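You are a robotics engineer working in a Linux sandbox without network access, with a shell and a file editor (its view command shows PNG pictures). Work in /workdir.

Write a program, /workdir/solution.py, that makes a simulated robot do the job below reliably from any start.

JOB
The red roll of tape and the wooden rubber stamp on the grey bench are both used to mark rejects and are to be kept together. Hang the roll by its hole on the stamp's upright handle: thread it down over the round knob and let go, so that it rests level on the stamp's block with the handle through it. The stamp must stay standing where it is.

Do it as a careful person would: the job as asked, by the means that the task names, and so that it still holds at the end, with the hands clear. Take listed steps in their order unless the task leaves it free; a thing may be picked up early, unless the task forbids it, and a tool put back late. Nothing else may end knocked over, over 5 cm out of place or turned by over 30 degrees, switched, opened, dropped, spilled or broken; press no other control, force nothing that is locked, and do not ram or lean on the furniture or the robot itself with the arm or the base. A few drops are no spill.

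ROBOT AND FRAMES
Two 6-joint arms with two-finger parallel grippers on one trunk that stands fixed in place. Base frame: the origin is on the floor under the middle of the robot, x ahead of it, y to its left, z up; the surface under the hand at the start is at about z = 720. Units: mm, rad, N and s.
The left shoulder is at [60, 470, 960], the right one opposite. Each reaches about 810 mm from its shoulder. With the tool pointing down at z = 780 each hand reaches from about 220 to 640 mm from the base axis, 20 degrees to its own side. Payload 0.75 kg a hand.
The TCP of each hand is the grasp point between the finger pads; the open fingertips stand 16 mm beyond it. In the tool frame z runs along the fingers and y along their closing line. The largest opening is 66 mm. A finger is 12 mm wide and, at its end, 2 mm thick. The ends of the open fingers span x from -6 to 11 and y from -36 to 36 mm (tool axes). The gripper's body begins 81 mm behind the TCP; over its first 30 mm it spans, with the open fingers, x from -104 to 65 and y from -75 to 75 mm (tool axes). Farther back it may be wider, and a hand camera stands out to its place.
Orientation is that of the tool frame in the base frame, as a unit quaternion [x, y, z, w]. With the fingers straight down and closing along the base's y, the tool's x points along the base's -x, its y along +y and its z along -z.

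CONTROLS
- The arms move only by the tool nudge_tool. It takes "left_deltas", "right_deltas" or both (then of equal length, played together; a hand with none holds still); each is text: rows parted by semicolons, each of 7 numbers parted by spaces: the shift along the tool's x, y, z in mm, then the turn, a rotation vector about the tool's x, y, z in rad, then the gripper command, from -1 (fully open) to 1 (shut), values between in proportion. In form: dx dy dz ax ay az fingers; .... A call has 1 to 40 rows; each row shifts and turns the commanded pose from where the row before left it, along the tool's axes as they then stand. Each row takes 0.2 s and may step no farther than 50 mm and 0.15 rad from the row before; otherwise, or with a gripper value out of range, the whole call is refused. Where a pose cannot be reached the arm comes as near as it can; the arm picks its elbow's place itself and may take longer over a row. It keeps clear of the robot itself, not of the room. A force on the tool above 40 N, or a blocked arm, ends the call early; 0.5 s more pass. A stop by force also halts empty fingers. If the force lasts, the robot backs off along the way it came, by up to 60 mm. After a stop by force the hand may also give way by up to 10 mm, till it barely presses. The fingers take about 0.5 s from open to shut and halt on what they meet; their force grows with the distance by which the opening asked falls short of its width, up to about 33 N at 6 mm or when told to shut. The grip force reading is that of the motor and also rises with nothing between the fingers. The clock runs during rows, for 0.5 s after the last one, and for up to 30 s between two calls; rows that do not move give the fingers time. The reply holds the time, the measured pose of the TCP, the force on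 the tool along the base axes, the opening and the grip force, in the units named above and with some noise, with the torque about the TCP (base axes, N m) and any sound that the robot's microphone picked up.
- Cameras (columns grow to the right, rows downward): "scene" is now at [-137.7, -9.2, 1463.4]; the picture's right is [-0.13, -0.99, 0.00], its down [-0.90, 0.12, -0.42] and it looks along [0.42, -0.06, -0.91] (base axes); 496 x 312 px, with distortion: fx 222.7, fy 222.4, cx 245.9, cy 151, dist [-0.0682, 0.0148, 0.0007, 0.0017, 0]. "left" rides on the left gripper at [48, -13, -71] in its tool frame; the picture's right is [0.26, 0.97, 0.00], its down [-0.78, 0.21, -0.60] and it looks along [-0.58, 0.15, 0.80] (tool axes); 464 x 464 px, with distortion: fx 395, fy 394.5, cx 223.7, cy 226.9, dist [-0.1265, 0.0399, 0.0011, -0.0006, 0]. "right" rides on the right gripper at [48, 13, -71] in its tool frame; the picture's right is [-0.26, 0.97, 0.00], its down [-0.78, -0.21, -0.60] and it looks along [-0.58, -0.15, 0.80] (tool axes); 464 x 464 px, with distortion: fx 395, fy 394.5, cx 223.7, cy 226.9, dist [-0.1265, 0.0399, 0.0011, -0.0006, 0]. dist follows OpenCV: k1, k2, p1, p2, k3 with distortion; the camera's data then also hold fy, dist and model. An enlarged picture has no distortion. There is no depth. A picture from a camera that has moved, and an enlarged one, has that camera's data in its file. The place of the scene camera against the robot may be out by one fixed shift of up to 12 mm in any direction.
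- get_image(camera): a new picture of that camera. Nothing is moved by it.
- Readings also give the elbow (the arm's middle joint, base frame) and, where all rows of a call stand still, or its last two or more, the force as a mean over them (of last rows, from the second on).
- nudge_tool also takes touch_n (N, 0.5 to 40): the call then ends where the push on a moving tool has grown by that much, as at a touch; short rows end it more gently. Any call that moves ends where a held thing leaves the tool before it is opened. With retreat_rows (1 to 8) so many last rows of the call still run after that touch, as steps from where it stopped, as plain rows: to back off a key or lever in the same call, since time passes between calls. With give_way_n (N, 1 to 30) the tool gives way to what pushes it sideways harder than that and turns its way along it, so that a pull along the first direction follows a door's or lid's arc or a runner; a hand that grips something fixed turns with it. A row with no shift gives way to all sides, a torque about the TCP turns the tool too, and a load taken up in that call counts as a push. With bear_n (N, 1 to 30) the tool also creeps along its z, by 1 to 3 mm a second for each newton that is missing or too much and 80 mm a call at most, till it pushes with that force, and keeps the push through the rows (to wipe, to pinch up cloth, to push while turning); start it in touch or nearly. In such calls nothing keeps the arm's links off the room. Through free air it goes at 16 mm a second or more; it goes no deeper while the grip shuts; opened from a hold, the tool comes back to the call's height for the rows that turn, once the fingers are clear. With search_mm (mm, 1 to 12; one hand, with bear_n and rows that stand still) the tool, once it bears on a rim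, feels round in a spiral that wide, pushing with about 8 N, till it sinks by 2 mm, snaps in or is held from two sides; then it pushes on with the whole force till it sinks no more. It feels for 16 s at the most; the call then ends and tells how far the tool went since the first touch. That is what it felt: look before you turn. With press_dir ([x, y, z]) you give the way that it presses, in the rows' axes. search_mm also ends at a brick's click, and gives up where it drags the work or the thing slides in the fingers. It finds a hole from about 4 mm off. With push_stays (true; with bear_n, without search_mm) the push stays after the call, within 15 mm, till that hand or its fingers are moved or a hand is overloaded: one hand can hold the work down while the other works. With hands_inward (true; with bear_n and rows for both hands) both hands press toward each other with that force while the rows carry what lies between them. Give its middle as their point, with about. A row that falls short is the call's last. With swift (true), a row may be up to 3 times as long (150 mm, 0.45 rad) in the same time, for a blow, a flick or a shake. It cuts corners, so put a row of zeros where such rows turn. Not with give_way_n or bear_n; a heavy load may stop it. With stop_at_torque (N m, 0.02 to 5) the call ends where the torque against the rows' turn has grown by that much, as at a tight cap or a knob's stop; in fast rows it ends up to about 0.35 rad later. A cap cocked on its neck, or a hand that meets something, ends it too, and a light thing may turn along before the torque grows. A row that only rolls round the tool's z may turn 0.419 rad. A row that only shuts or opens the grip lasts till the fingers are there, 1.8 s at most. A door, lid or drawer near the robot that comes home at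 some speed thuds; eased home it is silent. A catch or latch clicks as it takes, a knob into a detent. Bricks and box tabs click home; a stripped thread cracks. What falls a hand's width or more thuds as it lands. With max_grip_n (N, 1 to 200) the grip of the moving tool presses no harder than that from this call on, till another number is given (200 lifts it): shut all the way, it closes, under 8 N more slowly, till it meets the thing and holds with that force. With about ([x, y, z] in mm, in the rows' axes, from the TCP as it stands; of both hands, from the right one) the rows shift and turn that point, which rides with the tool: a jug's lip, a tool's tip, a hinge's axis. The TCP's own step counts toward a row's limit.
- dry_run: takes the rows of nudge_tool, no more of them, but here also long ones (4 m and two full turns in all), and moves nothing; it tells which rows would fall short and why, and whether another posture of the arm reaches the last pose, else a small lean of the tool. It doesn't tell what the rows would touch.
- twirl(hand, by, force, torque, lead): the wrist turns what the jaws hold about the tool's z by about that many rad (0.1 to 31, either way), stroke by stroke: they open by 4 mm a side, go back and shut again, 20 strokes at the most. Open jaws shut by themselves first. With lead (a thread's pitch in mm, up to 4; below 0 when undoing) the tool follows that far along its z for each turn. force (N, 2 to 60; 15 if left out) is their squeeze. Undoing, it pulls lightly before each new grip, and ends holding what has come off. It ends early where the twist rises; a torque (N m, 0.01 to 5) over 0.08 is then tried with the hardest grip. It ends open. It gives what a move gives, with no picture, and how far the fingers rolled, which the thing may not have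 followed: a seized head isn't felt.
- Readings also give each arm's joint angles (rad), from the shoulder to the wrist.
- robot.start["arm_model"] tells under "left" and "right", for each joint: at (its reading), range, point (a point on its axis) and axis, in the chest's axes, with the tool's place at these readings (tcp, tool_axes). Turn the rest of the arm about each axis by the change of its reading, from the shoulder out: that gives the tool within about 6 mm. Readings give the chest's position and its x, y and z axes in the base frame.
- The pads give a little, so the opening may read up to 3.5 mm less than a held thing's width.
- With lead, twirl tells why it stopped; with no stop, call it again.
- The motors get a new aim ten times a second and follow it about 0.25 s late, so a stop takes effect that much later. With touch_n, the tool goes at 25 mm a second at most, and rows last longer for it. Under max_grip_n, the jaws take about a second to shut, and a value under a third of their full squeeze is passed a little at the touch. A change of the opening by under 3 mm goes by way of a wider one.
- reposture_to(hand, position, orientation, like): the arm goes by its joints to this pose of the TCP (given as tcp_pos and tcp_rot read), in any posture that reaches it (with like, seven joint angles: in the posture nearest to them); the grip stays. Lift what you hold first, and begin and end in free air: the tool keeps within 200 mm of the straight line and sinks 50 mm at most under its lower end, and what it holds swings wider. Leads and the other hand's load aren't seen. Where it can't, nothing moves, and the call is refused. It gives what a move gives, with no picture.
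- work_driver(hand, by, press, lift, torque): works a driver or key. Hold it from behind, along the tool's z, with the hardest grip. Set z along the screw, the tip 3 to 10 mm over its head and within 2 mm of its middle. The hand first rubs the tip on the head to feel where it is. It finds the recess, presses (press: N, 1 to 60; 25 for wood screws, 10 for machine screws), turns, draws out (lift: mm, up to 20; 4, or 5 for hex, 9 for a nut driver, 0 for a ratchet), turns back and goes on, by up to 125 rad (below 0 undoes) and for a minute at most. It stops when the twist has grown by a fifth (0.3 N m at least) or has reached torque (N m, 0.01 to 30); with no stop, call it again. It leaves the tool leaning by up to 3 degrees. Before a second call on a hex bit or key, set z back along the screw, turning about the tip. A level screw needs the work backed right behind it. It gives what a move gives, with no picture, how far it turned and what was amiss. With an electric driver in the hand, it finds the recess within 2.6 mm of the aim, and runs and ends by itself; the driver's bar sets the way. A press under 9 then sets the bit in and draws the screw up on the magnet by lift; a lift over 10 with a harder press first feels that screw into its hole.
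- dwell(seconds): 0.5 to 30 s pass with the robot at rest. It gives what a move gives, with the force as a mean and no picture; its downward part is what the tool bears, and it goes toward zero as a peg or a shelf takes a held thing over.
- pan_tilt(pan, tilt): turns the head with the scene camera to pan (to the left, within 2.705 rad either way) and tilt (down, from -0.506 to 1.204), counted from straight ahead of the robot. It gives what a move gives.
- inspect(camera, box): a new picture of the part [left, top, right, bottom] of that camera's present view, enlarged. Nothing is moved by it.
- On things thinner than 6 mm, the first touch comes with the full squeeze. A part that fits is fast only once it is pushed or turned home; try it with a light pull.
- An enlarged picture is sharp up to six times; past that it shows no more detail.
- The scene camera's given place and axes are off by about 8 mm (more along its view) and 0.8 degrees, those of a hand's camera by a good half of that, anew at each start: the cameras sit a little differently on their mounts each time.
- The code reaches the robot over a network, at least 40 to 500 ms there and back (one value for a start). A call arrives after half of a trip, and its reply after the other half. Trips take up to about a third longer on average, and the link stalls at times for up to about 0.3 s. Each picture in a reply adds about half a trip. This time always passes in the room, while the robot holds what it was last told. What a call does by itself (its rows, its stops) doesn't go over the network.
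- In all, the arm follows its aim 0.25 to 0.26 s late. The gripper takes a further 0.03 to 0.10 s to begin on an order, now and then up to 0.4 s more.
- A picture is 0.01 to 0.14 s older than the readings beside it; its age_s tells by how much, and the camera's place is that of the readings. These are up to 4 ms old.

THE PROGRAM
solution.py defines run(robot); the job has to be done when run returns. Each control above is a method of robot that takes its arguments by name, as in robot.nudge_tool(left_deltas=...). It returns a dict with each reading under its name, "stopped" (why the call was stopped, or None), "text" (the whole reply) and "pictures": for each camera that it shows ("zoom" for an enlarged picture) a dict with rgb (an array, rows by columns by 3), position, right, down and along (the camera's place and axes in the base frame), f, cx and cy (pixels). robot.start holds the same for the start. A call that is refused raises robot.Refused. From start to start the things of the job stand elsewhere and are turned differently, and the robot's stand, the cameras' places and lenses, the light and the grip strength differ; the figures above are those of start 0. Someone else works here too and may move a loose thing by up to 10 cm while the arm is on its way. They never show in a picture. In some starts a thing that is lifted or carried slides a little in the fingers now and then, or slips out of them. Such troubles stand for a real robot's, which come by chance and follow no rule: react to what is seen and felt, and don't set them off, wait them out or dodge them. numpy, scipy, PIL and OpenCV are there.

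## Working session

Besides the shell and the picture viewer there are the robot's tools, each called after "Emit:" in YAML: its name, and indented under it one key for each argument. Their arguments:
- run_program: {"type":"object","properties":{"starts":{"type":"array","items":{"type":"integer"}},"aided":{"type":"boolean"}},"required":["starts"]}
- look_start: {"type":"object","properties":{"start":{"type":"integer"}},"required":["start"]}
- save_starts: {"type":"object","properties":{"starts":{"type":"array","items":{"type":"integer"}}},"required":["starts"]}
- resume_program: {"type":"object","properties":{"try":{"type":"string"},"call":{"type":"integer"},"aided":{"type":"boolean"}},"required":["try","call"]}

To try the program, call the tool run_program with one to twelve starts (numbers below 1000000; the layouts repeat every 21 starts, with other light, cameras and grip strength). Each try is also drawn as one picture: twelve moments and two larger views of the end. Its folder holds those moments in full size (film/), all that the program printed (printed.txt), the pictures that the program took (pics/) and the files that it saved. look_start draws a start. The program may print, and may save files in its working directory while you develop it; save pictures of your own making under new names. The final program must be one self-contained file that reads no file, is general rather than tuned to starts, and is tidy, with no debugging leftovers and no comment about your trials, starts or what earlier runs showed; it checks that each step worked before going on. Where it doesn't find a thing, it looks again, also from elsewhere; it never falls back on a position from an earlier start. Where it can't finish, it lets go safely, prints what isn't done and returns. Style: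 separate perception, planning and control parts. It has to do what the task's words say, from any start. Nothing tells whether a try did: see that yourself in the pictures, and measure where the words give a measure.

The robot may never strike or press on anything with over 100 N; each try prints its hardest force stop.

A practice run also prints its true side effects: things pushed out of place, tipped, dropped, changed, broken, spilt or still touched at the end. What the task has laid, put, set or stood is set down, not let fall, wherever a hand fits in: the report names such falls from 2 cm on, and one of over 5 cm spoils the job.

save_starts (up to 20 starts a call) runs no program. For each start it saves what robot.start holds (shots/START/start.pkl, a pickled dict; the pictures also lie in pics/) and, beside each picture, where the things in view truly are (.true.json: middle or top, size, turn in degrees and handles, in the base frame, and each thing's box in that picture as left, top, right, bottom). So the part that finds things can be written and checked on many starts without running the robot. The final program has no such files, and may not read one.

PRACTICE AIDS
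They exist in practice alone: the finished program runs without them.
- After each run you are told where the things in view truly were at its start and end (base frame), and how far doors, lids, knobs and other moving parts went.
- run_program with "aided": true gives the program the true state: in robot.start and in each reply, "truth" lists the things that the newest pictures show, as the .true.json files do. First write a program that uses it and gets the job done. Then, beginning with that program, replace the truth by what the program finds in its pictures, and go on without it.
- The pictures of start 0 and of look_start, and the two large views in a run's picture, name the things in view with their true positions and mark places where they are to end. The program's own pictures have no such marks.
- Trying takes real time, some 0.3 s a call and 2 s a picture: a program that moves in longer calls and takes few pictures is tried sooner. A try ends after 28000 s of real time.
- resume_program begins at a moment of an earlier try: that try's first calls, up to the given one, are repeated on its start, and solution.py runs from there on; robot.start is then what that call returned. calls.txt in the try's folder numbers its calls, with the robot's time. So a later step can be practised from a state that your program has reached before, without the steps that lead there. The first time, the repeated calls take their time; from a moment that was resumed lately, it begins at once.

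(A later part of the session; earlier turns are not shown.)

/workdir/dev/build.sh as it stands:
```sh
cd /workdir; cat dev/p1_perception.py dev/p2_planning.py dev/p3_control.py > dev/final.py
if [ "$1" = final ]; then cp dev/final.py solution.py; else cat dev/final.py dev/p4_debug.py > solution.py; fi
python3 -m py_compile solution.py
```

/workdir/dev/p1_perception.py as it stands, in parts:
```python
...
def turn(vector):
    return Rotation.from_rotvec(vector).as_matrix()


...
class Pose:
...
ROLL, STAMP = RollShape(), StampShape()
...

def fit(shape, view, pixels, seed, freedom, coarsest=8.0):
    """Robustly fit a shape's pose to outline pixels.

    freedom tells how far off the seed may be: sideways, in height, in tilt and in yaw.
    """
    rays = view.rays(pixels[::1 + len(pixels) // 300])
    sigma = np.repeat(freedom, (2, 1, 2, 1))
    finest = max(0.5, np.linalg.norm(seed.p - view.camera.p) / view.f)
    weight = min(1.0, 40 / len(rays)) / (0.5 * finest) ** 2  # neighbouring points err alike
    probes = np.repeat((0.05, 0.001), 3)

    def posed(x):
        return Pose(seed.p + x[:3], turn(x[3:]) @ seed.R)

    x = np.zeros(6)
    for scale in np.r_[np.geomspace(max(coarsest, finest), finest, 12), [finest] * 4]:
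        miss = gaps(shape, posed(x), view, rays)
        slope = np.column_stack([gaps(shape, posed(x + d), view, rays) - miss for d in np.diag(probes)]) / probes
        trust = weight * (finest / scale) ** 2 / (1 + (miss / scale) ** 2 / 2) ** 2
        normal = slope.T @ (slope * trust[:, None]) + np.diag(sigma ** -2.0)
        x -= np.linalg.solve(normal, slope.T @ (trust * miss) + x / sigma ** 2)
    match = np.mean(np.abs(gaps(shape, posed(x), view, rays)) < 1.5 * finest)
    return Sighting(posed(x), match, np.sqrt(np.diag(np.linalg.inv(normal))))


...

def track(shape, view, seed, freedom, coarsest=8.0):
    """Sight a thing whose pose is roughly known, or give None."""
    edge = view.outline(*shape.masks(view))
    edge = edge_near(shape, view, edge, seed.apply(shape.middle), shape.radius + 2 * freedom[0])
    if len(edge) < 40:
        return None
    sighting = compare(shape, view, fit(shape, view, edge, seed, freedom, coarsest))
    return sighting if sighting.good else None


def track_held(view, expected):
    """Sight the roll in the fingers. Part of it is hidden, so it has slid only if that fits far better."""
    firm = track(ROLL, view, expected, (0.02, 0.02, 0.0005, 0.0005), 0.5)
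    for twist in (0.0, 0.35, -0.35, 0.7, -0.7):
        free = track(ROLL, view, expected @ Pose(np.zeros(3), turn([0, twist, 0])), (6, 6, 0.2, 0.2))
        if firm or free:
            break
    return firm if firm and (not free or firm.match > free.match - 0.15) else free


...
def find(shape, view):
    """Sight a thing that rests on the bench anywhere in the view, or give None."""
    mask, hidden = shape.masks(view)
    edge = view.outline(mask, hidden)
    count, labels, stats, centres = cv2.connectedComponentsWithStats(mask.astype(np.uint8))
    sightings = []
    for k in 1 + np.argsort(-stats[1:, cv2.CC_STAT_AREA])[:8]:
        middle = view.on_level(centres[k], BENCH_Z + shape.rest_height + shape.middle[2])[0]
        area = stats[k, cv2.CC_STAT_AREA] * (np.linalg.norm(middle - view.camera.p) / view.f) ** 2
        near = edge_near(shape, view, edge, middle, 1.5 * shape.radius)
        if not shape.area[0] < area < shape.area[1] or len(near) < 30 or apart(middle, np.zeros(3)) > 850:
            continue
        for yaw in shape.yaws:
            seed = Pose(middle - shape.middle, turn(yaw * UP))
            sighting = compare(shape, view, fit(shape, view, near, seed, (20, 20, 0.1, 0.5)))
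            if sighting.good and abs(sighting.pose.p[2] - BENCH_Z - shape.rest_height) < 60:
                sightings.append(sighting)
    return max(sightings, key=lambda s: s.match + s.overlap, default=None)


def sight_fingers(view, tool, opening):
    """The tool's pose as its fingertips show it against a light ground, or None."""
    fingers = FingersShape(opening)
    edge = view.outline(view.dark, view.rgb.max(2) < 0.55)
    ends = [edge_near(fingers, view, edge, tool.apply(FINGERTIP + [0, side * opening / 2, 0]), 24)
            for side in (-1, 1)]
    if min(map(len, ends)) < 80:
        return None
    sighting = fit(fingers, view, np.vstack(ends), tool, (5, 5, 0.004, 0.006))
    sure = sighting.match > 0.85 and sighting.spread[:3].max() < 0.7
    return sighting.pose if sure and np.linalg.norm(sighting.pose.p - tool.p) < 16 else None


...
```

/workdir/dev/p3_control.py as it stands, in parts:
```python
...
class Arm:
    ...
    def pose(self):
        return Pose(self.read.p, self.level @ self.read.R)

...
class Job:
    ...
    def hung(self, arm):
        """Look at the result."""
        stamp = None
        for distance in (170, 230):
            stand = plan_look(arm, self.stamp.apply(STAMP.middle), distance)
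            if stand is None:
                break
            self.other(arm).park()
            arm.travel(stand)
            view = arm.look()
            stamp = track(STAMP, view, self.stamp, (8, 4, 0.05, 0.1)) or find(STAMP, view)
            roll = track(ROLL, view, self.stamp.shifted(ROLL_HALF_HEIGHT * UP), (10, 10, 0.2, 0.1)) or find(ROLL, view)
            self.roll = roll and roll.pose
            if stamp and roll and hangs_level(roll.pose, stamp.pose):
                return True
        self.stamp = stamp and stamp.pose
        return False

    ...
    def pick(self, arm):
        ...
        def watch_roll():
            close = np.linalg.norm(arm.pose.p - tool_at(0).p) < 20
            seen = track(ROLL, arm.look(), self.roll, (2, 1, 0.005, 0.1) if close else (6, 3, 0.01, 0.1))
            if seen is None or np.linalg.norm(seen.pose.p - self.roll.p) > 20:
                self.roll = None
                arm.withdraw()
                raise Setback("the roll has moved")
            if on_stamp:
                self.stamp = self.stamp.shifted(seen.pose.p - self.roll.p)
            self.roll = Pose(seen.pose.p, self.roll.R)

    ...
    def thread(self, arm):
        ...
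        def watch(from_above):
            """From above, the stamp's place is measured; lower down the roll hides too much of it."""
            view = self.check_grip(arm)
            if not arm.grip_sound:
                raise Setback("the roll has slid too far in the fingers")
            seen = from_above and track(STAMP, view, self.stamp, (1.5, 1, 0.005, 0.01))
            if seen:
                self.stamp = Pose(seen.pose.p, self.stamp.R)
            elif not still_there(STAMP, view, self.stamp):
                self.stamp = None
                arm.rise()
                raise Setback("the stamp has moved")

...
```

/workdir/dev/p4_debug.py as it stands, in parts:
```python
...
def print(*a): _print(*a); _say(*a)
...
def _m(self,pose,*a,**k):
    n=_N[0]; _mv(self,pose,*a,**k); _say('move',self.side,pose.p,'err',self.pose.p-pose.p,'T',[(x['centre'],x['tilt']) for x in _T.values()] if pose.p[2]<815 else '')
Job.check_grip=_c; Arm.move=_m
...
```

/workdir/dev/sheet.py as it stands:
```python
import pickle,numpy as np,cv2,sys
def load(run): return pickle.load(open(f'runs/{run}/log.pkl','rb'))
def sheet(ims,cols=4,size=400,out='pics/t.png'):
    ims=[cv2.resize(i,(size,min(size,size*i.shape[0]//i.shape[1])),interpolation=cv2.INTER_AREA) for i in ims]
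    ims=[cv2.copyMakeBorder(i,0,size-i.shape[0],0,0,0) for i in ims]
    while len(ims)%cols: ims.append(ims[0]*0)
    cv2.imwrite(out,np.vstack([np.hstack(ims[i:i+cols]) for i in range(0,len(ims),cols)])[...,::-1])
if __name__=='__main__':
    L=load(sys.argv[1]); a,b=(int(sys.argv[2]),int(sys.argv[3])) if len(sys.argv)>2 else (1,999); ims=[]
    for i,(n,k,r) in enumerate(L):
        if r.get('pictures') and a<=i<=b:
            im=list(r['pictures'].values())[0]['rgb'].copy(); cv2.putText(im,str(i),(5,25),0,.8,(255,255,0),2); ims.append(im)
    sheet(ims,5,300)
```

View /workdir/runs/013_start13/pics/519_left.png

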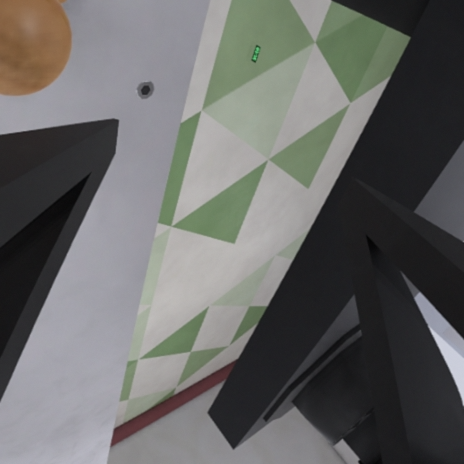

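```bash
cd /workdir; cat > dev/fit_plate2.py <<'E'
import pickle,numpy as np
from scipy.optimize import least_squares
np.set_printoptions(precision=1,suppress=True,linewidth=200)
D=[d for d in pickle.load(open('dev/plate.pkl','rb')) if np.isfinite(d[4])]
z=np.array([d[1] for d in D]); y=np.array([d[2] for d in D]); R=np.array([d[3] for d in D]); lim=np.array([d[4] for d in D])
s=np.array([1 if d[0]=='left' else -1 for d in D])
def model(P,X0,Z0):
    # spheres (x,y,z,r) in tool frame, mirrored in y ; box x<X0, z<Z0
    out=np.zeros(len(z))
    for p in P:
        for m in (1,-1):
            w=R@(p[:3]*[1,m,1]); h=np.maximum(z+w[:,2]-Z0,0)
            reach=np.where(h<p[3],np.sqrt(np.maximum(p[3]**2-h**2,0)),-(h-p[3])*5)
            out=np.maximum(out,X0+reach-w[:,0])
    return out
best=None
rng=np.random.default_rng(0)
for t in range(40):
    P0=np.array([[0,30,0,20],[0,45,-70,30],[48,5,-71,25],[-60,0,-140,40],[0,0,-150,40.]])+rng.normal(0,12,(5,4))
    f=lambda v: model(v[2:].reshape(-1,4),v[0],v[1])-lim
    r=least_squares(f,np.r_[160,rng.uniform(790,850),P0.ravel()],loss='soft_l1',f_scale=3)
    if best is None or r.cost<best.cost: best=r
print(best.x[:2]); print(best.x[2:].reshape(-1,4)); e=best.fun; print(np.percentile(e,[0,1,5,25,50,75,95,99,100]))
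for i in np.argsort(e)[:12]: print(D[i][0],round(z[i]),round(y[i]),lim[i],e[i].round(),R[i][:,0].round(2)*100,R[i][:,2].round(2)*100)
E
python3 dev/fit_plate2.py
```

```text
[154.4 822.1]
[[   2.2   29.9  -18.1   42.1]
 [  -0.3   37.2  -80.5   57.8]
 [  62.4   -6.7  -83.    19.5]
 [-106.9   12.1 -115.5   26.6]
 [ -18.    16.3 -150.8   33.5]]
[-17.2 -12.8  -8.2  -2.3  -0.2   2.6   7.7  15.1  30.8]
left 829 178 212.5 -17.0 [  9. -98. -16.] [-45.  11. -89.]
left 821 85 212.5 -14.0 [-41.  91.  -5.] [-48. -26. -83.]
right 847 -210 202.5 -14.0 [-49.  83.  28.] [ -9.  27. -96.]
right 845 -52 197.5 -13.0 [-80.  51.  33.] [-24.  23. -94.]
left 842 250 197.5 -13.0 [81. 59. -1.] [  -3.    2. -100.]
left 820 199 237.5 -13.0 [50. 86. -7.] [ 29. -24. -93.]
left 838 232 212.5 -13.0 [ 27.  89. -38.] [-25. -31. -92.]
left 819 218 207.5 -13.0 [-64.  72.  27.] [-53. -16. -83.]
left 838 235 212.5 -11.0 [-18. -98. -13.] [-10.  15. -98.]
right 807 -248 222.5 -11.0 [ 88. -44.  19.] [ 22.   2. -97.]
right 799 -202 222.5 -11.0 [ 83. -56.  -3.] [   1.    8. -100.]
right 788 -9 217.5 -11.0 [ 90. -42.  -9.] [ -4.  12. -99.]
```

```bash
cd /workdir; cat > dev/fit_plate3.py <<'E'
import pickle,numpy as np
from scipy.optimize import least_squares
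np.set_printoptions(precision=1,suppress=True,linewidth=200)
D=[d for d in pickle.load(open('dev/plate.pkl','rb')) if np.isfinite(d[4])]
z=np.array([d[1] for d in D]); R=np.array([d[3] for d in D]); lim=np.array([d[4] for d in D])
def room(B,X0,Z0):
    w=np.einsum('nij,kj->nki',R,B[:,:3])
    return (np.hypot(np.maximum(w[...,0]+lim[:,None]-X0,0),np.maximum(w[...,2]+z[:,None]-Z0,0))-B[:,3]).min(1)
def balls(v): 
    return np.array([[0,v[0],v[1],v[2]],[0,-v[0],v[1],v[2]],[0,v[3],v[4],v[5]],[0,-v[3],v[4],v[5]],[v[6],0,v[7],v[8]],[v[9],0,v[10],v[11]]])
v0=np.r_[155,825,30,-18,42,37,-80,58,62,-83,22,-107,-115,30.]
r=least_squares(lambda v: np.r_[room(balls(v[2:]),v[0],v[1]),0.05*(v-v0)],v0,loss='soft_l1',f_scale=3)
print(r.x); print(np.percentile(r.fun[:len(z)],[0,1,5,25,50,75,95,99,100]))
B=np.array([[0,30,-15,40],[0,-30,-15,40],[0,38,-80,55],[0,-38,-80,55],[60,0,-80,25],[-100,0,-115,35.]])
for X0,Z0 in ((155,825),(158,830),(160,830),(160,835)):
    e=room(B,X0,Z0); print(X0,Z0,np.percentile(e,[0,1,5,25,50,75,95,99,100]), np.percentile(e[z<760],[0,5,50,95,100]))
E
python3 dev/fit_plate3.py
```

```text
[ 156.2  824.5   30.3  -18.1   39.3   38.8  -79.1   54.6   66.   -82.5   15.9  -93.6 -120.7   40. ]
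[-12.7  -9.9  -6.3  -2.3   0.1   2.3   6.2   9.3  11.2]
155 825 [-17.2 -10.3  -7.4  -3.    0.4   2.8   5.9   8.7  10.6] [-11.3  -6.9   0.8   5.2   7.8]
158 830 [-23.  -15.4 -11.7  -6.8  -3.1  -0.6   2.2   4.1   7.2] [-16.4 -10.5  -2.4   1.9   4.8]
160 830 [-23.3 -16.4 -13.1  -8.6  -5.   -2.6   0.3   2.3   5.6] [-16.4 -12.2  -4.4  -0.1   2.8]
160 835 [-25.  -19.7 -15.1  -9.4  -5.6  -2.9  -0.2   1.1   2.8] [-21.4 -13.6  -4.4  -0.1   2.8]
```

```bash
cd /workdir; cat runs/011_start0/dbg.txt | cut -c1-260 | tail -60; cat dev/masks.py
```

```text
[18 25s] move right [ 317.5 -259.1  737.4] err [-0.1  1.4  0.1] T [([341.0, -238.0, 729.0], 0), ([367.0, 25.0, 759.0], 0)]
[19 25s] track roll [ 341.  -234.   725.2] ax[ 0.1 -0. ] m0.74 o0.90 s0.40 sd0.2/0.2 
[21 29s] move right [ 318.4 -257.1  757.6] err [1.1 1.1 3.3] T [([344.0, -238.0, 753.0], 1), ([367.0, 25.0, 759.0], 0)]
[22 29s] track roll None [ 343.2 -231.1  749.4] ax[-1.  -0.7] m0.30 o0.79 s0.31 sd0.0/0.0
[22 29s] track roll [ 344.2 -234.1  749.1] ax[-1.3 -0.5] m0.93 o0.96 s0.38 sd0.2/0.4 
[22 29s]    grip [ 0.5 32.9 12.8] [ 0.4 -0.1] w 11.8 Troll [344.0, -238.0, 753.0] 1 
[23 32s] move right [ 319.1 -255.8  860. ] err [-1.1 -0.1 -0.2] T 
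[24 35s] move right [358.2  47.9 873. ] err [ -1.1  -3.3 -13.4] T 
[25 35s] find stamp [362.   32.8 731.9] ax[ 1.6 -0.7] m0.99 o0.98 s0.97 sd0.5/0.3
[26 38s] move right [351.5  -5.  849.2] err [1.2 0.8 3.5] T 
[27 39s] move right [351.5  -5.  837.2] err [-0.   0.   0.5] T 
[28 39s] track roll [363.7  27.9 837. ] ax[ -9.1 -17.6] m0.90 o0.94 s0.37 sd0.0/0.0 
[28 39s] track roll [363.4  27.9 837.3] ax[ -8.6 -17.7] m0.91 o0.95 s0.37 sd0.2/3.5 
[28 39s]    grip [ 0.5 32.9 12.8] [ 0.4 -0.1] w 11.8 Troll [365.0, 21.0, 839.0] 20 REL [  0.3   3.7 104.7] err [ 0.3 -0.7  2.7] lean 20.2 st [367.0, 25.0, 759.0] 0
[28 39s] track stamp [365.4  30.4 736.3] ax[0.4 0.7] m0.96 o0.96 s0.39 sd0.5/0.3 
[29 41s] move right [351.3  -5.8 829.2] err [ 0.   0.1 -0.6] T 
[30 41s] track roll [363.4  27.6 827.6] ax[ -8.6 -17.5] m0.91 o0.93 s0.36 sd0.0/0.0 
[30 41s] track roll [363.1  27.6 827.8] ax[ -8.2 -17.6] m0.92 o0.94 s0.37 sd0.2/3.5 
[30 41s]    grip [ 0.5 32.9 12.8] [ 0.4 -0.1] w 11.8 Troll [364.0, 21.0, 830.0] 20 REL [ 0.6  3.4 91.2] err [-0.3 -1.5 -1.8] lean 19.8 st [367.0, 25.0, 759.0] 0
[30 41s] track stamp [364.6  30.2 737.6] ax[0.2 0.3] m0.89 o0.93 s0.42 sd0.4/0.3 
[31 43s] move right [350.5  -5.9 818.5] err [ 1.6 -0.2  1.2] T 
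[32 43s] track roll [364.7  27.1 818.9] ax[ -9.  -17.5] m0.92 o0.94 s0.37 sd0.0/0.0 
[32 43s] track roll [364.4  27.  819.1] ax[ -8.7 -17.6] m0.92 o0.95 s0.37 sd0.2/3.5 
[32 43s]    grip [ 0.5 32.9 12.8] [ 0.4 -0.1] w 11.8 Troll [365.0, 20.0, 821.0] 20 REL [-1.5  2.8 81.3] err [-1.1 -2.6 -2.7] lean 20.1 st [367.0, 25.0, 759.0] 0
[32 43s] track stamp [364.2  30.5 737.9] ax[0.2 0.2] m0.76 o0.94 s0.44 sd0.4/0.3 
[33 46s] move right [350.   -5.7 802.8] err [ 0.8  0.5 -0.5] T [([364.0, 21.0, 803.0], 20), ([367.0, 25.0, 759.0], 0)]
[34 46s] track roll [363.   28.  801.4] ax[ -8.5 -17.4] m0.92 o0.93 s0.36 sd0.0/0.0 
[34 46s] track roll [362.7  28.  801.7] ax[ -8.1 -17.6] m0.92 o0.94 s0.37 sd0.2/3.5 
[34 46s]    grip [ 0.5 32.9 12.8] [ 0.4 -0.1] w 11.8 Troll [364.0, 21.0, 803.0] 20 REL [-0.1  2.7 63.5] err [-1.  -2.2 -2.5] lean 19.8 st [367.0, 25.0, 759.0] 0
[34 46s] still True 0.88
[35 48s] move right [350.1  -5.7 790.7] err [ 0.6  0.6 -0.1] T [([364.0, 21.0, 792.0], 20), ([367.0, 25.0, 759.0], 0)]
[36 48s] track roll [363.1  28.1 789.5] ax[ -8.7 -17.5] m0.92 o0.94 s0.37 sd0.0/0.0 
[36 48s] track roll [362.8  28.1 789.8] ax[ -8.2 -17.6] m0.93 o0.95 s0.37 sd0.2/3.5 
[36 48s]    grip [ 0.5 32.9 12.8] [ 0.4 -0.1] w 11.8 Troll [364.0, 21.0, 792.0] 20 REL [-0.1  2.6 51.6] err [-1.  -2.3 -3.4] lean 19.9 st [367.0, 25.0, 759.0] 0
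[36 48s] still True 0.89
[37 50s] move right [350.1  -5.6 778.5] err [-0.4  0.2  0.3] T [([363.0, 20.0, 780.0], 20), ([367.0, 25.0, 759.0], 0)]
[38 50s] track roll [362.2  27.4 778.3] ax[ -9.1 -17.8] m0.90 o0.94 s0.36 sd0.0/0.0 
[38 50s] track roll [361.   27.3 781.1] ax[ -8.4 -20.5] m0.98 o0.96 s0.35 sd0.3/3.8 
[38 50s]    grip [ 0.5 32.9 12.8] [ 0.4 -0.1] w 11.8 Troll [363.0, 20.0, 780.0] 20 REL [ 0.4  3.7 40.4] err [-1.  -2.6 -2.6] lean 20.4 st [367.0, 25.0, 759.0] 0
[38 50s] still True 0.96
[39 52s] move right [350.1  -5.6 766.4] err [-1.8 -0.1 -0.1] T [([362.0, 20.0, 768.0], 20), ([367.0, 25.0, 759.0], 0)]
[40 52s] track roll [360.5  27.3 765.7] ax[ -8.7 -17.7] m0.92 o0.94 s0.36 sd0.0/0.0 
[40 52s] track roll [359.4  27.2 768.7] ax[ -8.5 -20.7] m0.99 o0.97 s0.35 sd0.3/3.8 
[40 52s]    grip [ 0.5 32.9 12.8] [ 0.4 -0.1] w 11.8 Troll [362.0, 20.0, 768.0] 20 REL [ 1.9  4.5 27.8] err [-0.4 -2.2 -3.2] lean 20.1 st [367.0, 25.0, 759.0] 0
[40 52s] still True 0.89
[41 54s] move right [350.1  -5.6 754.2] err [-0.6 -0.8 -0.7] T [([363.0, 19.0, 755.0], 20), ([367.0, 25.0, 759.0], 0)]
[42 54s] track roll [361.7  26.7 752.9] ax[ -8.6 -17.6] m0.81 o0.93 s0.35 sd0.0/0.0 
[42 54s] track roll [360.8  26.4 756.8] ax[-10.1 -22.1] m0.96 o0.96 s0.34 sd0.3/4.0 
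[42 54s]    grip [ 1.2 33.7  8.9] [ 0.2 -5.2] w 11.8 Troll [363.0, 20.0, 755.0] 20 REL [ 1.3  5.1 18.9] err [-0.1 -1.1  0.9] lean 25.2 st [367.0, 25.0, 759.0] 0
[42 54s] still True 0.9
[45 59s] move right [349.9  -7.7 765.7] err [1.1 1.1 1.5] T [([365.0, 21.0, 746.0], 0), ([367.0, 26.0, 759.0], 0)]
[46 60s] move right [348.5 -10.5 783.4] err [ 0.2  0.1 -1. ] T [([365.0, 21.0, 746.0], 0), ([367.0, 26.0, 759.0], 0)]
[47 63s] move right [346.3 -15.2 813. ] err [-0.9  0.8  1.7] T [([365.0, 21.0, 746.0], 0), ([367.0, 26.0, 759.0], 0)]
[48 65s] move right [345.4 -14.4 860. ] err [ 0.4 -1.1 -1.6] T 
[50 68s] move right [323.9  20.1 850. ] err [-0.3  1.5 -2. ] T 
[51 68s] track stamp [362.1  32.3 738.9] ax[ 0.8 -1.1] m0.99 o0.97 s0.80 sd0.5/0.4 
[51 68s] track roll [362.7  26.5 744.7] ax[0.2 0.3] m0.85 o0.94 s0.76 sd0.3/0.4 
[51 68s] RESULT [ 3.1 -4.8  5.9] 1.5 T rel[-0.3  5.4  9. ] tilt 0 st[367.0, 26.0, 759.0] 0
[52 72s] move right [ 330.  -375.9  990. ] err [-4.4  0.8  6.4] T 
[52 72s] Done: the roll rests level on the stamp's block, the handle through it.
import sys; sys.path.insert(0,'dev')
from sheet import *; from final import *
ims=[]
for a in sys.argv[1:]:
    run,idx=a.split(':'); L=load(run)
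    for i in map(int,idx.split(',')):
        p=list(L[i][2]['pictures'].values())[0]; v=View(p)
        im=(np.clip(v.rgb*.7,0,1)**.7*255).astype(np.uint8)
        for sh,c in ((ROLL,(0,255,255)),(STAMP,(0,255,0))):
            for q in v.outline(*sh.masks(v)): im[int(round(q[1])),int(round(q[0]))]=c
        im[v.dark&(np.indices(v.dark.shape).sum(0)%8==0)]=(0,0,255)
        cv2.putText(im,str(i),(5,25),0,.8,(255,255,0),2); ims.append(im)
sheet(ims,3,464)
```

```bash
cd /workdir; python3 dev/masks.py 011_start0:34,36,38,40,42,51; cat dev/sheet.py
```

```text
import pickle,numpy as np,cv2,sys
def load(run): return pickle.load(open(f'runs/{run}/log.pkl','rb'))
def sheet(ims,cols=4,size=400,out='pics/t.png'):
    ims=[cv2.resize(i,(size,min(size,size*i.shape[0]//i.shape[1])),interpolation=cv2.INTER_AREA) for i in ims]
    ims=[cv2.copyMakeBorder(i,0,size-i.shape[0],0,0,0) for i in ims]
    while len(ims)%cols: ims.append(ims[0]*0)
    cv2.imwrite(out,np.vstack([np.hstack(ims[i:i+cols]) for i in range(0,len(ims),cols)])[...,::-1])
if __name__=='__main__':
    L=load(sys.argv[1]); a,b=(int(sys.argv[2]),int(sys.argv[3])) if len(sys.argv)>2 else (1,999); ims=[]
    for i,(n,k,r) in enumerate(L):
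        if r.get('pictures') and a<=i<=b:
            im=list(r['pictures'].values())[0]['rgb'].copy(); cv2.putText(im,str(i),(5,25),0,.8,(255,255,0),2); ims.append(im)
    sheet(ims,5,300)
```

View /workdir/pics/t.png

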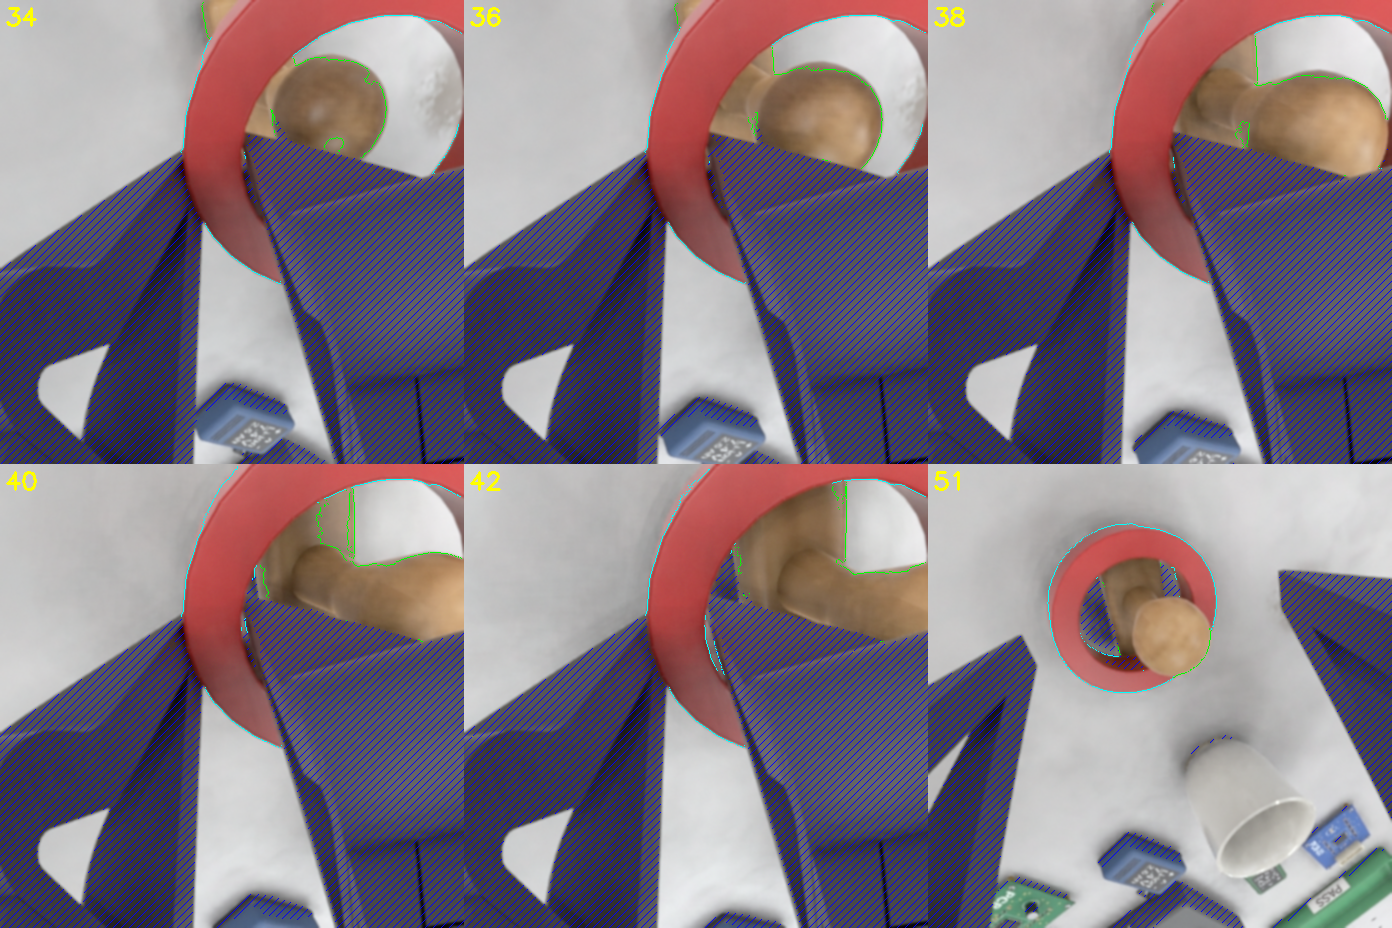

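```bash
cd /workdir; cp dev/p1_perception.py dev/p1_v3.bak; cp dev/p2_planning.py dev/p2_v3.bak; cp dev/p3_control.py dev/p3_v3.bak
python3 - <<'E'
import re
def sub(f,pairs):
    s=open(f).read()
    for a,b in pairs:
        assert s.count(a)==1,(f,a,s.count(a))
        s=s.replace(a,b)
    open(f,'w').write(s)
sub('dev/p1_perception.py',[
('''def fit(shape, view, pixels, seed, freedom, coarsest=8.0):
    """Robustly fit a shape's pose to outline pixels.

    freedom tells how far off the seed may be: sideways, in height, in tilt and in yaw.
    """
    rays = view.rays(pixels[::1 + len(pixels) // 300])
    sigma = np.repeat(freedom, (2, 1, 2, 1))
''','''def leeway(sideways, height, tilt, yaw):
    """How far off a pose may be, along and about its own axes."""
    return np.array([sideways, sideways, height, tilt, tilt, yaw])


def fit(shape, view, pixels, seed, sigma, coarsest=8.0):
    """Robustly fit a shape's pose to outline pixels, from a seed with the leeway sigma."""
    rays = view.rays(pixels[::1 + len(pixels) // 300])
'''),
('return Pose(seed.p + x[:3], turn(x[3:]) @ seed.R)','return seed @ Pose(x[:3], turn(x[3:]))'),
('def track(shape, view, seed, freedom, coarsest=8.0):','def track(shape, view, seed, sigma, coarsest=8.0):'),
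('shape.radius + 2 * freedom[0])','shape.radius + 2 * sigma[0])'),
('fit(shape, view, edge, seed, freedom, coarsest))','fit(shape, view, edge, seed, sigma, coarsest))'),
('track(ROLL, view, expected, (0.02, 0.02, 0.0005, 0.0005), 0.5)','track(ROLL, view, expected, leeway(0.02, 0.02, 0.0005, 0.0005), 0.5)'),
('(6, 6, 0.2, 0.2))','np.array([6, 1, 6, 0.004, 0.2, 0.2]))'),
('seed, (20, 20, 0.1, 0.5))','seed, leeway(20, 20, 0.1, 0.5))'),
('tool, (5, 5, 0.004, 0.006))','tool, leeway(5, 5, 0.004, 0.006))'),
])
sub('dev/p3_control.py',[
('self.stamp, (8, 4, 0.05, 0.1))','self.stamp, leeway(8, 4, 0.05, 0.1))'),
('UP), (10, 10, 0.2, 0.1))','UP), leeway(10, 10, 0.2, 0.1))'),
('(2, 1, 0.005, 0.1) if close else (6, 3, 0.01, 0.1))','leeway(2, 1, 0.005, 0.1) if close else leeway(6, 3, 0.01, 0.1))'),
('self.stamp, (1.5, 1, 0.005, 0.01))','self.stamp, leeway(1.5, 1, 0.005, 0.01))'),
])
s=open('dev/p4_debug.py').read()
s=s.replace("'err',self.pose.p-pose.p,'T'","'err',self.pose.p-pose.p,'b',(self.bias*1e3).round().astype(int),'T'")
open('dev/p4_debug.py','w').write(s)
E
cat > dev/replay.py <<'E'
import sys,pickle,os
run=sys.argv[1]; L=pickle.load(open(f'/workdir/runs/{run}/log.pkl','rb')); src=open('/workdir/solution.py').read()
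os.makedirs('/tmp/rp/'+run,exist_ok=True); os.chdir('/tmp/rp/'+run)
class End(BaseException): pass
class Fake:
    class Refused(Exception): pass
    start=L[0][2]; i=0
    def __getattr__(s,n):
        def g(**k):
            Fake.i+=1
            if Fake.i>=len(L) or L[Fake.i][0]!=n: print('diverged at',Fake.i,n); raise End
            return L[Fake.i][2]
        return g
G={'__name__':'sol'}; import types; m=types.ModuleType('sol'); sys.modules['sol']=m
exec(compile(src,'solution.py','exec'),m.__dict__)
try: m.run(Fake())
except End: pass
print(open('dbg.txt').read())
E
sh dev/build.sh; for r in 011_start0 011_start4; do python3 dev/replay.py $r | cut -c1-200 | grep -v "still\|stamp"| sed 's/ T .*//' | tail -62; done
```

```text
[6 11s] move right [ 318.9 -198.8  850. ] err [ 0.4 -2.6 -6.9] b [  0 -11   4   7  -8   1]
[7 11s] fingers [ 3.2  1.4 -0.2]
[7 11s] find roll [ 343.  -235.3  725.9] ax[-2.1 -0.8] m0.97 o0.96 s0.98 sd0.3/0.6
[9 15s] move right [ 314.7 -261.5  860. ] err [-0.8  2.1  3.2] b [-2  3 -1 -1 -1 -5]
[10 17s] move right [ 314.7 -261.5  808.1] err [-0.6 -1.9 -3.2] b [ 0 -6 -3  1  2  1]
[11 17s] track roll [ 341.8 -235.9  725. ] ax[0.5 0.2] m1.00 o0.98 s0.57 sd0.3/0.4 
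[12 19s] move right [ 317.8 -260.5  782.5] err [0.4 0.2 0. ] b [ 0 -7 -1  3 -1  2]
[13 19s] track roll [ 341.6 -235.1  725.1] ax[0.3 0.2] m1.00 o0.98 s0.55 sd0.2/0.4 
[14 21s] move right [ 317.7 -259.7  763.6] err [ 1.2 -0.1 -0.1] b [ 1 -8  1  2  0 -1]
[15 21s] track roll [ 341.3 -234.6  724.9] ax[ 0.1 -0.1] m1.00 o0.99 s0.48 sd0.2/0.4 
[16 23s] move right [ 317.4 -259.1  749.4] err [ 0.6 -0.9 -0.4] b [  4 -10   3   0  -2   6]
[17 23s] track roll [ 341.4 -234.6  724.9] ax[ 0. -0.] m0.85 o0.93 s0.39 sd0.2/0.2 
[18 25s] move right [ 317.5 -259.1  737.4] err [-0.1  1.4  0.1] b [  1 -12   8  -3  -7   8]
[19 25s] track roll [ 341.  -234.   725.2] ax[ 0.1 -0. ] m0.74 o0.90 s0.40 sd0.2/0.2 
[21 29s] move right [ 318.4 -257.1  757.6] err [1.1 1.1 3.3] b [ 0  1  2  7  1 -8]
[22 29s] track roll None [ 343.2 -231.1  749.4] ax[-1.  -0.7] m0.30 o0.79 s0.31 sd0.0/0.0
[22 29s] track roll [ 344.2 -234.1  749.1] ax[-1.3 -0.4] m0.93 o0.96 s0.38 sd0.2/0.3 
[22 29s]    grip [ 0.5 32.9 12.8] [ 0.4 -0. ] w 11.8 Troll [344.0, -238.0, 753.0] 1 
[23 32s] move right [ 319.1 -255.8  860. ] err [-1.1 -0.1 -0.2] b [ 0  2 -1  3  2 -3]
[24 35s] move right [358.2  47.8 873. ] err [ -1.1  -3.2 -13.4] b [ -2 -14 -13  15  10 -11]
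[26 38s] move right [351.5  -5.  849.1] err [1.2 0.8 3.6] b [  2 -14   1   2  -8   4]
[27 39s] move right [351.5  -5.  837.1] err [-0.   0.   0.6] b [  0 -12  -1  14  -4 -12]
[28 39s] track roll [363.7  27.9 837. ] ax[ -9.1 -17.5] m0.90 o0.94 s0.37 sd0.0/0.0 
[28 39s] track roll [363.4  27.9 837.3] ax[ -8.6 -17.7] m0.90 o0.95 s0.37 sd0.2/0.3 
[28 39s]    grip [ 0.5 32.9 12.8] [ 0.4 -0. ] w 11.8 Troll [365.0, 21.0, 839.0] 20 REL [  0.3   3.7 104.7] err [ 0.3 -0.8  2.7] lean 20.2 st [367.0, 25.0, 759.0] 0
[29 41s] move right [351.3  -5.8 829.2] err [ 0.   0.1 -0.6] b [  0 -14   1  12  -8  -5]
[30 41s] track roll [363.4  27.6 827.6] ax[ -8.6 -17.4] m0.91 o0.94 s0.37 sd0.0/0.0 
[30 41s] track roll [363.1  27.6 827.8] ax[ -8.2 -17.6] m0.92 o0.94 s0.37 sd0.2/0.3 
[30 41s]    grip [ 0.5 32.9 12.8] [ 0.4 -0. ] w 11.8 Troll [364.0, 21.0, 830.0] 20 REL [ 0.6  3.4 91.2] err [-0.3 -1.5 -1.8] lean 19.8 st [367.0, 25.0, 759.0] 0
[31 43s] move right [350.5  -5.9 818.5] err [ 1.6 -0.2  1.2] b [  0 -13   4  19  -9 -14]
[32 43s] track roll [364.7  27.1 818.9] ax[ -9.  -17.4] m0.92 o0.94 s0.37 sd0.0/0.0 
[32 43s] track roll [364.4  27.  819.1] ax[ -8.7 -17.6] m0.92 o0.95 s0.37 sd0.2/0.4 
[32 43s]    grip [ 0.5 32.9 12.8] [ 0.4 -0. ] w 11.8 Troll [365.0, 20.0, 821.0] 20 REL [-1.5  2.8 81.3] err [-1.1 -2.6 -2.7] lean 20.0 st [367.0, 25.0, 759.0] 0
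[33 46s] move right [350.   -5.7 802.8] err [ 0.8  0.5 -0.5] b [  2 -18  13  15 -19  -8]
[34 46s] track roll [363.   28.  801.4] ax[ -8.5 -17.4] m0.92 o0.94 s0.36 sd0.0/0.0 
[34 46s] track roll [362.7  28.  801.7] ax[ -8.2 -17.6] m0.92 o0.94 s0.37 sd0.2/0.3 
[34 46s]    grip [ 0.5 32.9 12.8] [ 0.4 -0. ] w 11.8 Troll [364.0, 21.0, 803.0] 20 REL [-0.1  2.7 63.5] err [-1.  -2.2 -2.5] lean 19.8 st [367.0, 25.0, 759.0] 0
[35 48s] move right [350.1  -5.7 790.6] err [ 0.6  0.6 -0. ] b [  2 -22  22  15 -28  -5]
[36 48s] track roll [363.1  28.1 789.6] ax[ -8.7 -17.4] m0.92 o0.94 s0.37 sd0.0/0.0 
[36 48s] track roll [362.8  28.1 789.8] ax[ -8.2 -17.7] m0.93 o0.95 s0.37 sd0.2/0.3 
[36 48s]    grip [ 0.5 32.9 12.8] [ 0.4 -0. ] w 11.8 Troll [364.0, 21.0, 792.0] 20 REL [-0.1  2.6 51.6] err [-1.  -2.3 -3.4] lean 19.9 st [367.0, 25.0, 759.0] 0
[37 50s] move right [350.1  -5.7 778.5] err [-0.4  0.3  0.3] b [  2 -20  17  22 -19 -16]
[38 50s] track roll [362.2  27.4 778.3] ax[ -9.1 -17.7] m0.90 o0.94 s0.36 sd0.0/0.0 
[38 50s] track roll [361.3  27.4 780.2] ax[ -7.8 -18.8] m0.95 o0.95 s0.36 sd0.3/0.3 
[38 50s]    grip [ 0.5 32.9 12.8] [ 0.4 -0. ] w 11.8 Troll [363.0, 20.0, 780.0] 20 REL [ 0.4  3.7 40.4] err [-1.  -2.6 -2.6] lean 20.3 st [367.0, 25.0, 759.0] 0
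[39 52s] move right [350.1  -5.7 766.3] err [-1.8 -0.  -0. ] b [ -1 -17  11  25 -15 -20]
[40 52s] track roll [360.5  27.3 765.7] ax[ -8.7 -17.6] m0.92 o0.93 s0.36 sd0.0/0.0 
[40 52s] track roll [360.   27.3 766.9] ax[ -8.2 -18.2] m0.93 o0.96 s0.36 sd0.3/0.3 
[40 52s]    grip [ 0.5 32.9 12.8] [ 0.4 -0. ] w 11.8 Troll [362.0, 20.0, 768.0] 20 REL [ 1.9  4.5 27.8] err [-0.4 -2.2 -3.2] lean 20.1 st [367.0, 25.0, 759.0] 0
[41 54s] move right [350.1  -5.7 754.2] err [-0.6 -0.7 -0.7] b [  0 -17   7  14 -13  -5]
[42 54s] track roll [361.7  26.7 752.9] ax[ -8.6 -17.6] m0.81 o0.93 s0.36 sd0.0/0.0 
[42 54s] track roll [361.6  26.7 753.5] ax[ -9.1 -17.7] m0.85 o0.93 s0.35 sd0.3/0.4 
[42 54s]    grip [ 0.5 32.9 12.8] [ 0.4 -0. ] w 11.8 Troll [363.0, 20.0, 755.0] 20 REL [ 0.5  4.5 15. ] err [-0.8 -1.8 -3. ] lean 20.0 st [367.0, 25.0, 759.0] 0
[45 59s] move right [349.9  -7.7 765.7] err [1.1 1.1 1.5] b [  0 -16  12  15 -16  -4]
[46 60s] move right [348.5 -10.5 783.4] err [ 0.2  0.1 -1. ] b [  0 -18  11  16 -10  -2]
[47 63s] move right [346.3 -15.2 813. ] err [-0.9  0.8  1.7] b [ -1 -14  10  14  -9 -11]
[48 65s] move right [345.4 -14.4 860. ] err [ 0.4 -1.1 -1.6] b [ -1 -18  12  21 -14 -13]
[50 68s] move right [323.9  20.1 850. ] err [-0.3  1.5 -2. ] b [ -1 -24  15  14 -11  -7]
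[51 68s] track roll [362.7  26.5 744.7] ax[0.2 0.3] m0.85 o0.94 s0.76 sd0.3/0.5 
[51 68s] RESULT [ 3.1 -4.8  5.9] 1.5
[52 72s] move right [ 330.  -375.9  990. ] err [-4.4  0.8  6.4] b [ -4   9   5   7 -11 -11]

[28 41s] move right [ 387.8 -321.9  782.1] err [-0.2 -0.7 -0.4] b [  2 -10   3 -21  -6  18]
[29 41s] track roll [ 417.2 -303.3  724.6] ax[ 0.4 -0.2] m1.00 o0.98 s0.60 sd0.2/0.4 
[30 43s] move right [ 387.6 -320.6  763.1] err [-0.2  0.3  0.8] b [ -3  -8   4 -10 -11   5]
[31 43s] track roll [ 417.  -302.7  724.4] ax[ 0.3 -0.2] m1.00 o0.98 s0.55 sd0.2/0.3 
[32 44s] move right [ 387.5 -320.   748.9] err [2.4 1.2 1.6] b [ -3  -4   4 -11  -2   8]
[33 44s] track roll [ 416.7 -302.2  724.3] ax[ 0.2 -0.2] m0.95 o0.98 s0.55 sd0.2/0.2 
[34 46s] move right [ 387.2 -319.6  736.8] err [-2.6 -1.2 -1.7] b [ -3  -7   2 -21  -6  12]
[35 46s] track roll [ 416.7 -302.1  724. ] ax[ 0.1 -0.2] m0.88 o0.96 s0.41 sd0.2/0.2 
[36 48s] move right [ 387.1 -319.5  762.5] err [3.4 1.  3.6] b [ -3  -1   8 -18  -9  14]
[37 48s] track roll [ 417.  -302.5  724.8] ax[ 0.3 -0.2] m1.00 o0.99 s0.64 sd0.2/0.3 
[38 50s] move right [ 387.5 -319.9  749.3] err [-3.5 -1.8 -3.6] b [ -3  -8   3 -15 -10  13]
[39 50s] track roll [ 417.1 -302.4  724.5] ax[ 0.2 -0.2] m0.89 o0.95 s0.40 sd0.2/0.2 
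[40 52s] move right [ 387.6 -319.7  737. ] err [-0.6  0.2  0.3] b [ -3  -6  -1 -17  -6  13]
[41 52s] track roll [ 416.8 -301.8  724.3] ax[ 0.2 -0.2] m0.88 o0.96 s0.45 sd0.2/0.2 
[43 55s] move right [ 388.2 -319.4  757. ] err [1.8 0.9 0.6] b [ -3  -5   1 -16  -1  14]
[44 55s] track roll None [ 418.9 -300.9  745.7] ax[-0.5 -0.5] m0.30 o0.80 s0.38 sd0.0/0.0
[44 55s] track roll [ 419. -304.  746.] ax[-0.3 -0.8] m0.93 o0.98 s0.46 sd0.2/0.3 
[44 55s]    grip [ 0.7 32.9 12.2] [-0.4 -0. ] w 11.6 Troll [419.0, -309.0, 750.0] 1 
[45 58s] move right [ 389.2 -318.4  860. ] err [ 1.3 -1.3  0.2] b [-3 -8  6 -8 -6  9]
[46 62s] move right [425.2  75.7 878. ] err [ 2.5 -2.5 -7.1] b [  0 -20   8   9  -7 -10]
[48 64s] move right [434.4  59.  846.3] err [-1.2  1.1  1. ] b [ -1 -19  10   3 -10  -5]
[49 66s] move right [434.4  59.  834.3] err [-0.2 -0.4  1.3] b [ -1 -16   9  -2 -13   1]
[50 66s] track roll [449.2  90.1 840. ] ax[-14. -23.] m0.91 o0.95 s0.45 sd0.0/0.0 
[50 66s] track roll [448.9  90.1 840.1] ax[-13.8 -23.1] m0.92 o0.97 s0.46 sd0.2/0.3 
[50 66s]    grip [ 0.7 32.9 12.2] [-0.4 -0. ] w 11.6 Troll [453.0, 80.0, 843.0] 28 REL [  0.4   3.9 105.1] err [-2.   0.1 -0.9] lean 28.0 st [457.0, 82.0, 759.0] 0
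[51 68s] move right [436.2  56.7 821.8] err [-0.2 -0.5 -1.2] b [ -1 -19  12   0 -18  -2]
[52 68s] track roll [451.1  87.2 824.9] ax[-14.1 -22.7] m0.92 o0.96 s0.46 sd0.0/0.0 
[52 68s] track roll [450.7  87.2 825.1] ax[-13.9 -22.9] m0.92 o0.97 s0.45 sd0.2/0.3 
[52 68s]    grip [ 0.7 32.9 12.2] [-0.4 -0. ] w 11.6 Troll [455.0, 77.0, 828.0] 28 REL [-0.   4.4 90.4] err [ 0.9 -0.9 -0.6] lean 27.8 st [457.0, 82.0, 759.0] 0
[53 70s] move right [435.5  57.  809.7] err [ 1.5 -0.6  1.2] b [ -1 -15   8   4 -12  -5]
[54 70s] track roll [452.   87.4 815.2] ax[-14.5 -23.1] m0.91 o0.96 s0.46 sd0.0/0.0 
[54 70s] track roll [451.7  87.2 815.5] ax[-14.3 -23.5] m0.92 o0.97 s0.46 sd0.2/0.3 
[54 70s]    grip [ 0.7 32.9 12.2] [-0.4 -0. ] w 11.2 Troll [456.0, 77.0, 818.0] 29 REL [-1.5  3.6 80.9] err [ 0.3 -1.2 -0.1] lean 28.4 st [457.0, 82.0, 759.0] 0
[55 72s] move right [435.5  57.  793.7] err [ 1.4 -0.3  1. ] b [ -1 -15  10   4 -13  -8]
[56 72s] track roll [452.2  88.  799.2] ax[-14.3 -23. ] m0.91 o0.96 s0.45 sd0.0/0.0 
[56 72s] track roll [451.8  87.8 799.6] ax[-14.  -23.4] m0.92 o0.97 s0.45 sd0.2/0.3 
[56 72s]    grip [ 0.7 32.9 12.2] [-0.4 -0. ] w 11.2 Troll [457.0, 78.0, 802.0] 29 REL [-1.3  3.  64.9] err [ 0.8 -0.4 -0.1] lean 28.2 st [457.0, 82.0, 759.0] 0
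[57 74s] move right [435.5  57.  782.1] err [ 1.8 -0.1 -0.9] b [  1 -19  10   8 -13  -9]
[58 74s] track roll [452.1  88.1 785.7] ax[-14.3 -22.9] m0.92 o0.95 s0.46 sd0.0/0.0 
[58 74s] track roll [451.8  87.9 786. ] ax[-14.1 -23.3] m0.92 o0.97 s0.45 sd0.2/0.3 
[58 74s]    grip [ 0.7 32.9 12.2] [-0.4 -0. ] w 11.2 Troll [457.0, 77.0, 789.0] 29 REL [-1.1  3.  51.4] err [ 1.5 -1.2 -0.6] lean 28.1 st [457.0, 82.0, 759.0] 0
[59 75s] move right [435.5  57.  770.6] err [ 0.5 -0.6  0.3] b [  1 -20  10  12 -22  -9]
[60 75s] track roll [451.1  87.6 775.3] ax[-14.1 -22.7] m0.88 o0.95 s0.45 sd0.0/0.0 
[60 75s] track roll [450.7  87.5 775.6] ax[-13.7 -23.2] m0.89 o0.96 s0.44 sd0.2/0.3 
[60 75s]    grip [ 0.7 32.9 12.2] [-0.4 -0. ] w 11.2 Troll [456.0, 77.0, 778.0] 29 REL [-0.5  3.9 41. ] err [ 1.3 -0.8 -0. ] lean 27.8 st [457.0, 82.0, 759.0] 0
[61 77s] move right [435.5  57.  759. ] err [1.3 1.7 3.6] b [  1 -16  10  10 -16  -9]
[62 77s] track roll [452.   90.1 767.4] ax[-14.4 -23.4] m0.92 o0.95 s0.42 sd0.0/0.0 
[62 77s] track roll [451.7  89.9 767.7] ax[-14. -24.] m0.93 o0.96 s0.42 sd0.2/0.3 
[62 77s]    grip [ 0.7 32.9 12.2] [-0.4 -0. ] w 11.2 Troll [457.0, 79.0, 771.0] 30 REL [-0.1  1.4 33.1] err [ 1.5 -1.2 -0.9] lean 28.7 st [457.0, 82.0, 759.0] 0
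[63 79s] move right [435.6  57.  747.5] err [-0.3  0.1 -0.4] b [  1 -16   7   6 -11  -2]
[64 79s] track roll [450.4  88.6 751.7] ax[-14.1 -23.1] m0.91 o0.95 s0.42 sd0.0/0.0 
[64 79s] track roll [450.2  88.5 751.9] ax[-14.  -23.5] m0.91 o0.95 s0.42 sd0.2/0.3 
[64 79s]    grip [ 0.7 32.9 12.2] [-0.4 -0. ] w 11.2 Troll [455.0, 78.0, 755.0] 29 REL [ 0.6  3.5 17.4] err [ 1.  -1.  -0.6] lean 28.2 st [457.0, 82.0, 759.0] 0
[67 84s] move right [433.9  54.5 758.3] err [-0.7 -0.2 -3.1] b [  1 -22  11  10 -13 -10]
[68 86s] move right [431.6  50.8 775.8] err [0.1 0.9 0.4] b [  1 -23  14  10 -13 -13]
[69 88s] move right [427.7  44.7 804.9] err [-1.3  0.3  0.4] b [ -1 -20   8  11  -9 -15]
[70 90s] move right [426.4  45.  860. ] err [-0.9 -0.4 -0.2] b [ -1 -17   0   5  -2  -1]
[72 93s] move right [400.   70.5 850. ] err [ 1.5 -0.2  3.1] b [  1 -15   7   4 -11  -1]
[73 93s] track roll [451.8  87.1 743.4] ax[0.3 0.3] m0.97 o0.96 s0.79 sd0.3/0.4 
[73 93s] RESULT [ 1.6 -3.7  7.1] 1.3
[74 97s] move right [ 329.9 -375.9  990. ] err [-0.7 -0.1  4.3] b [ 6 11 -4 -3  5  3]
```

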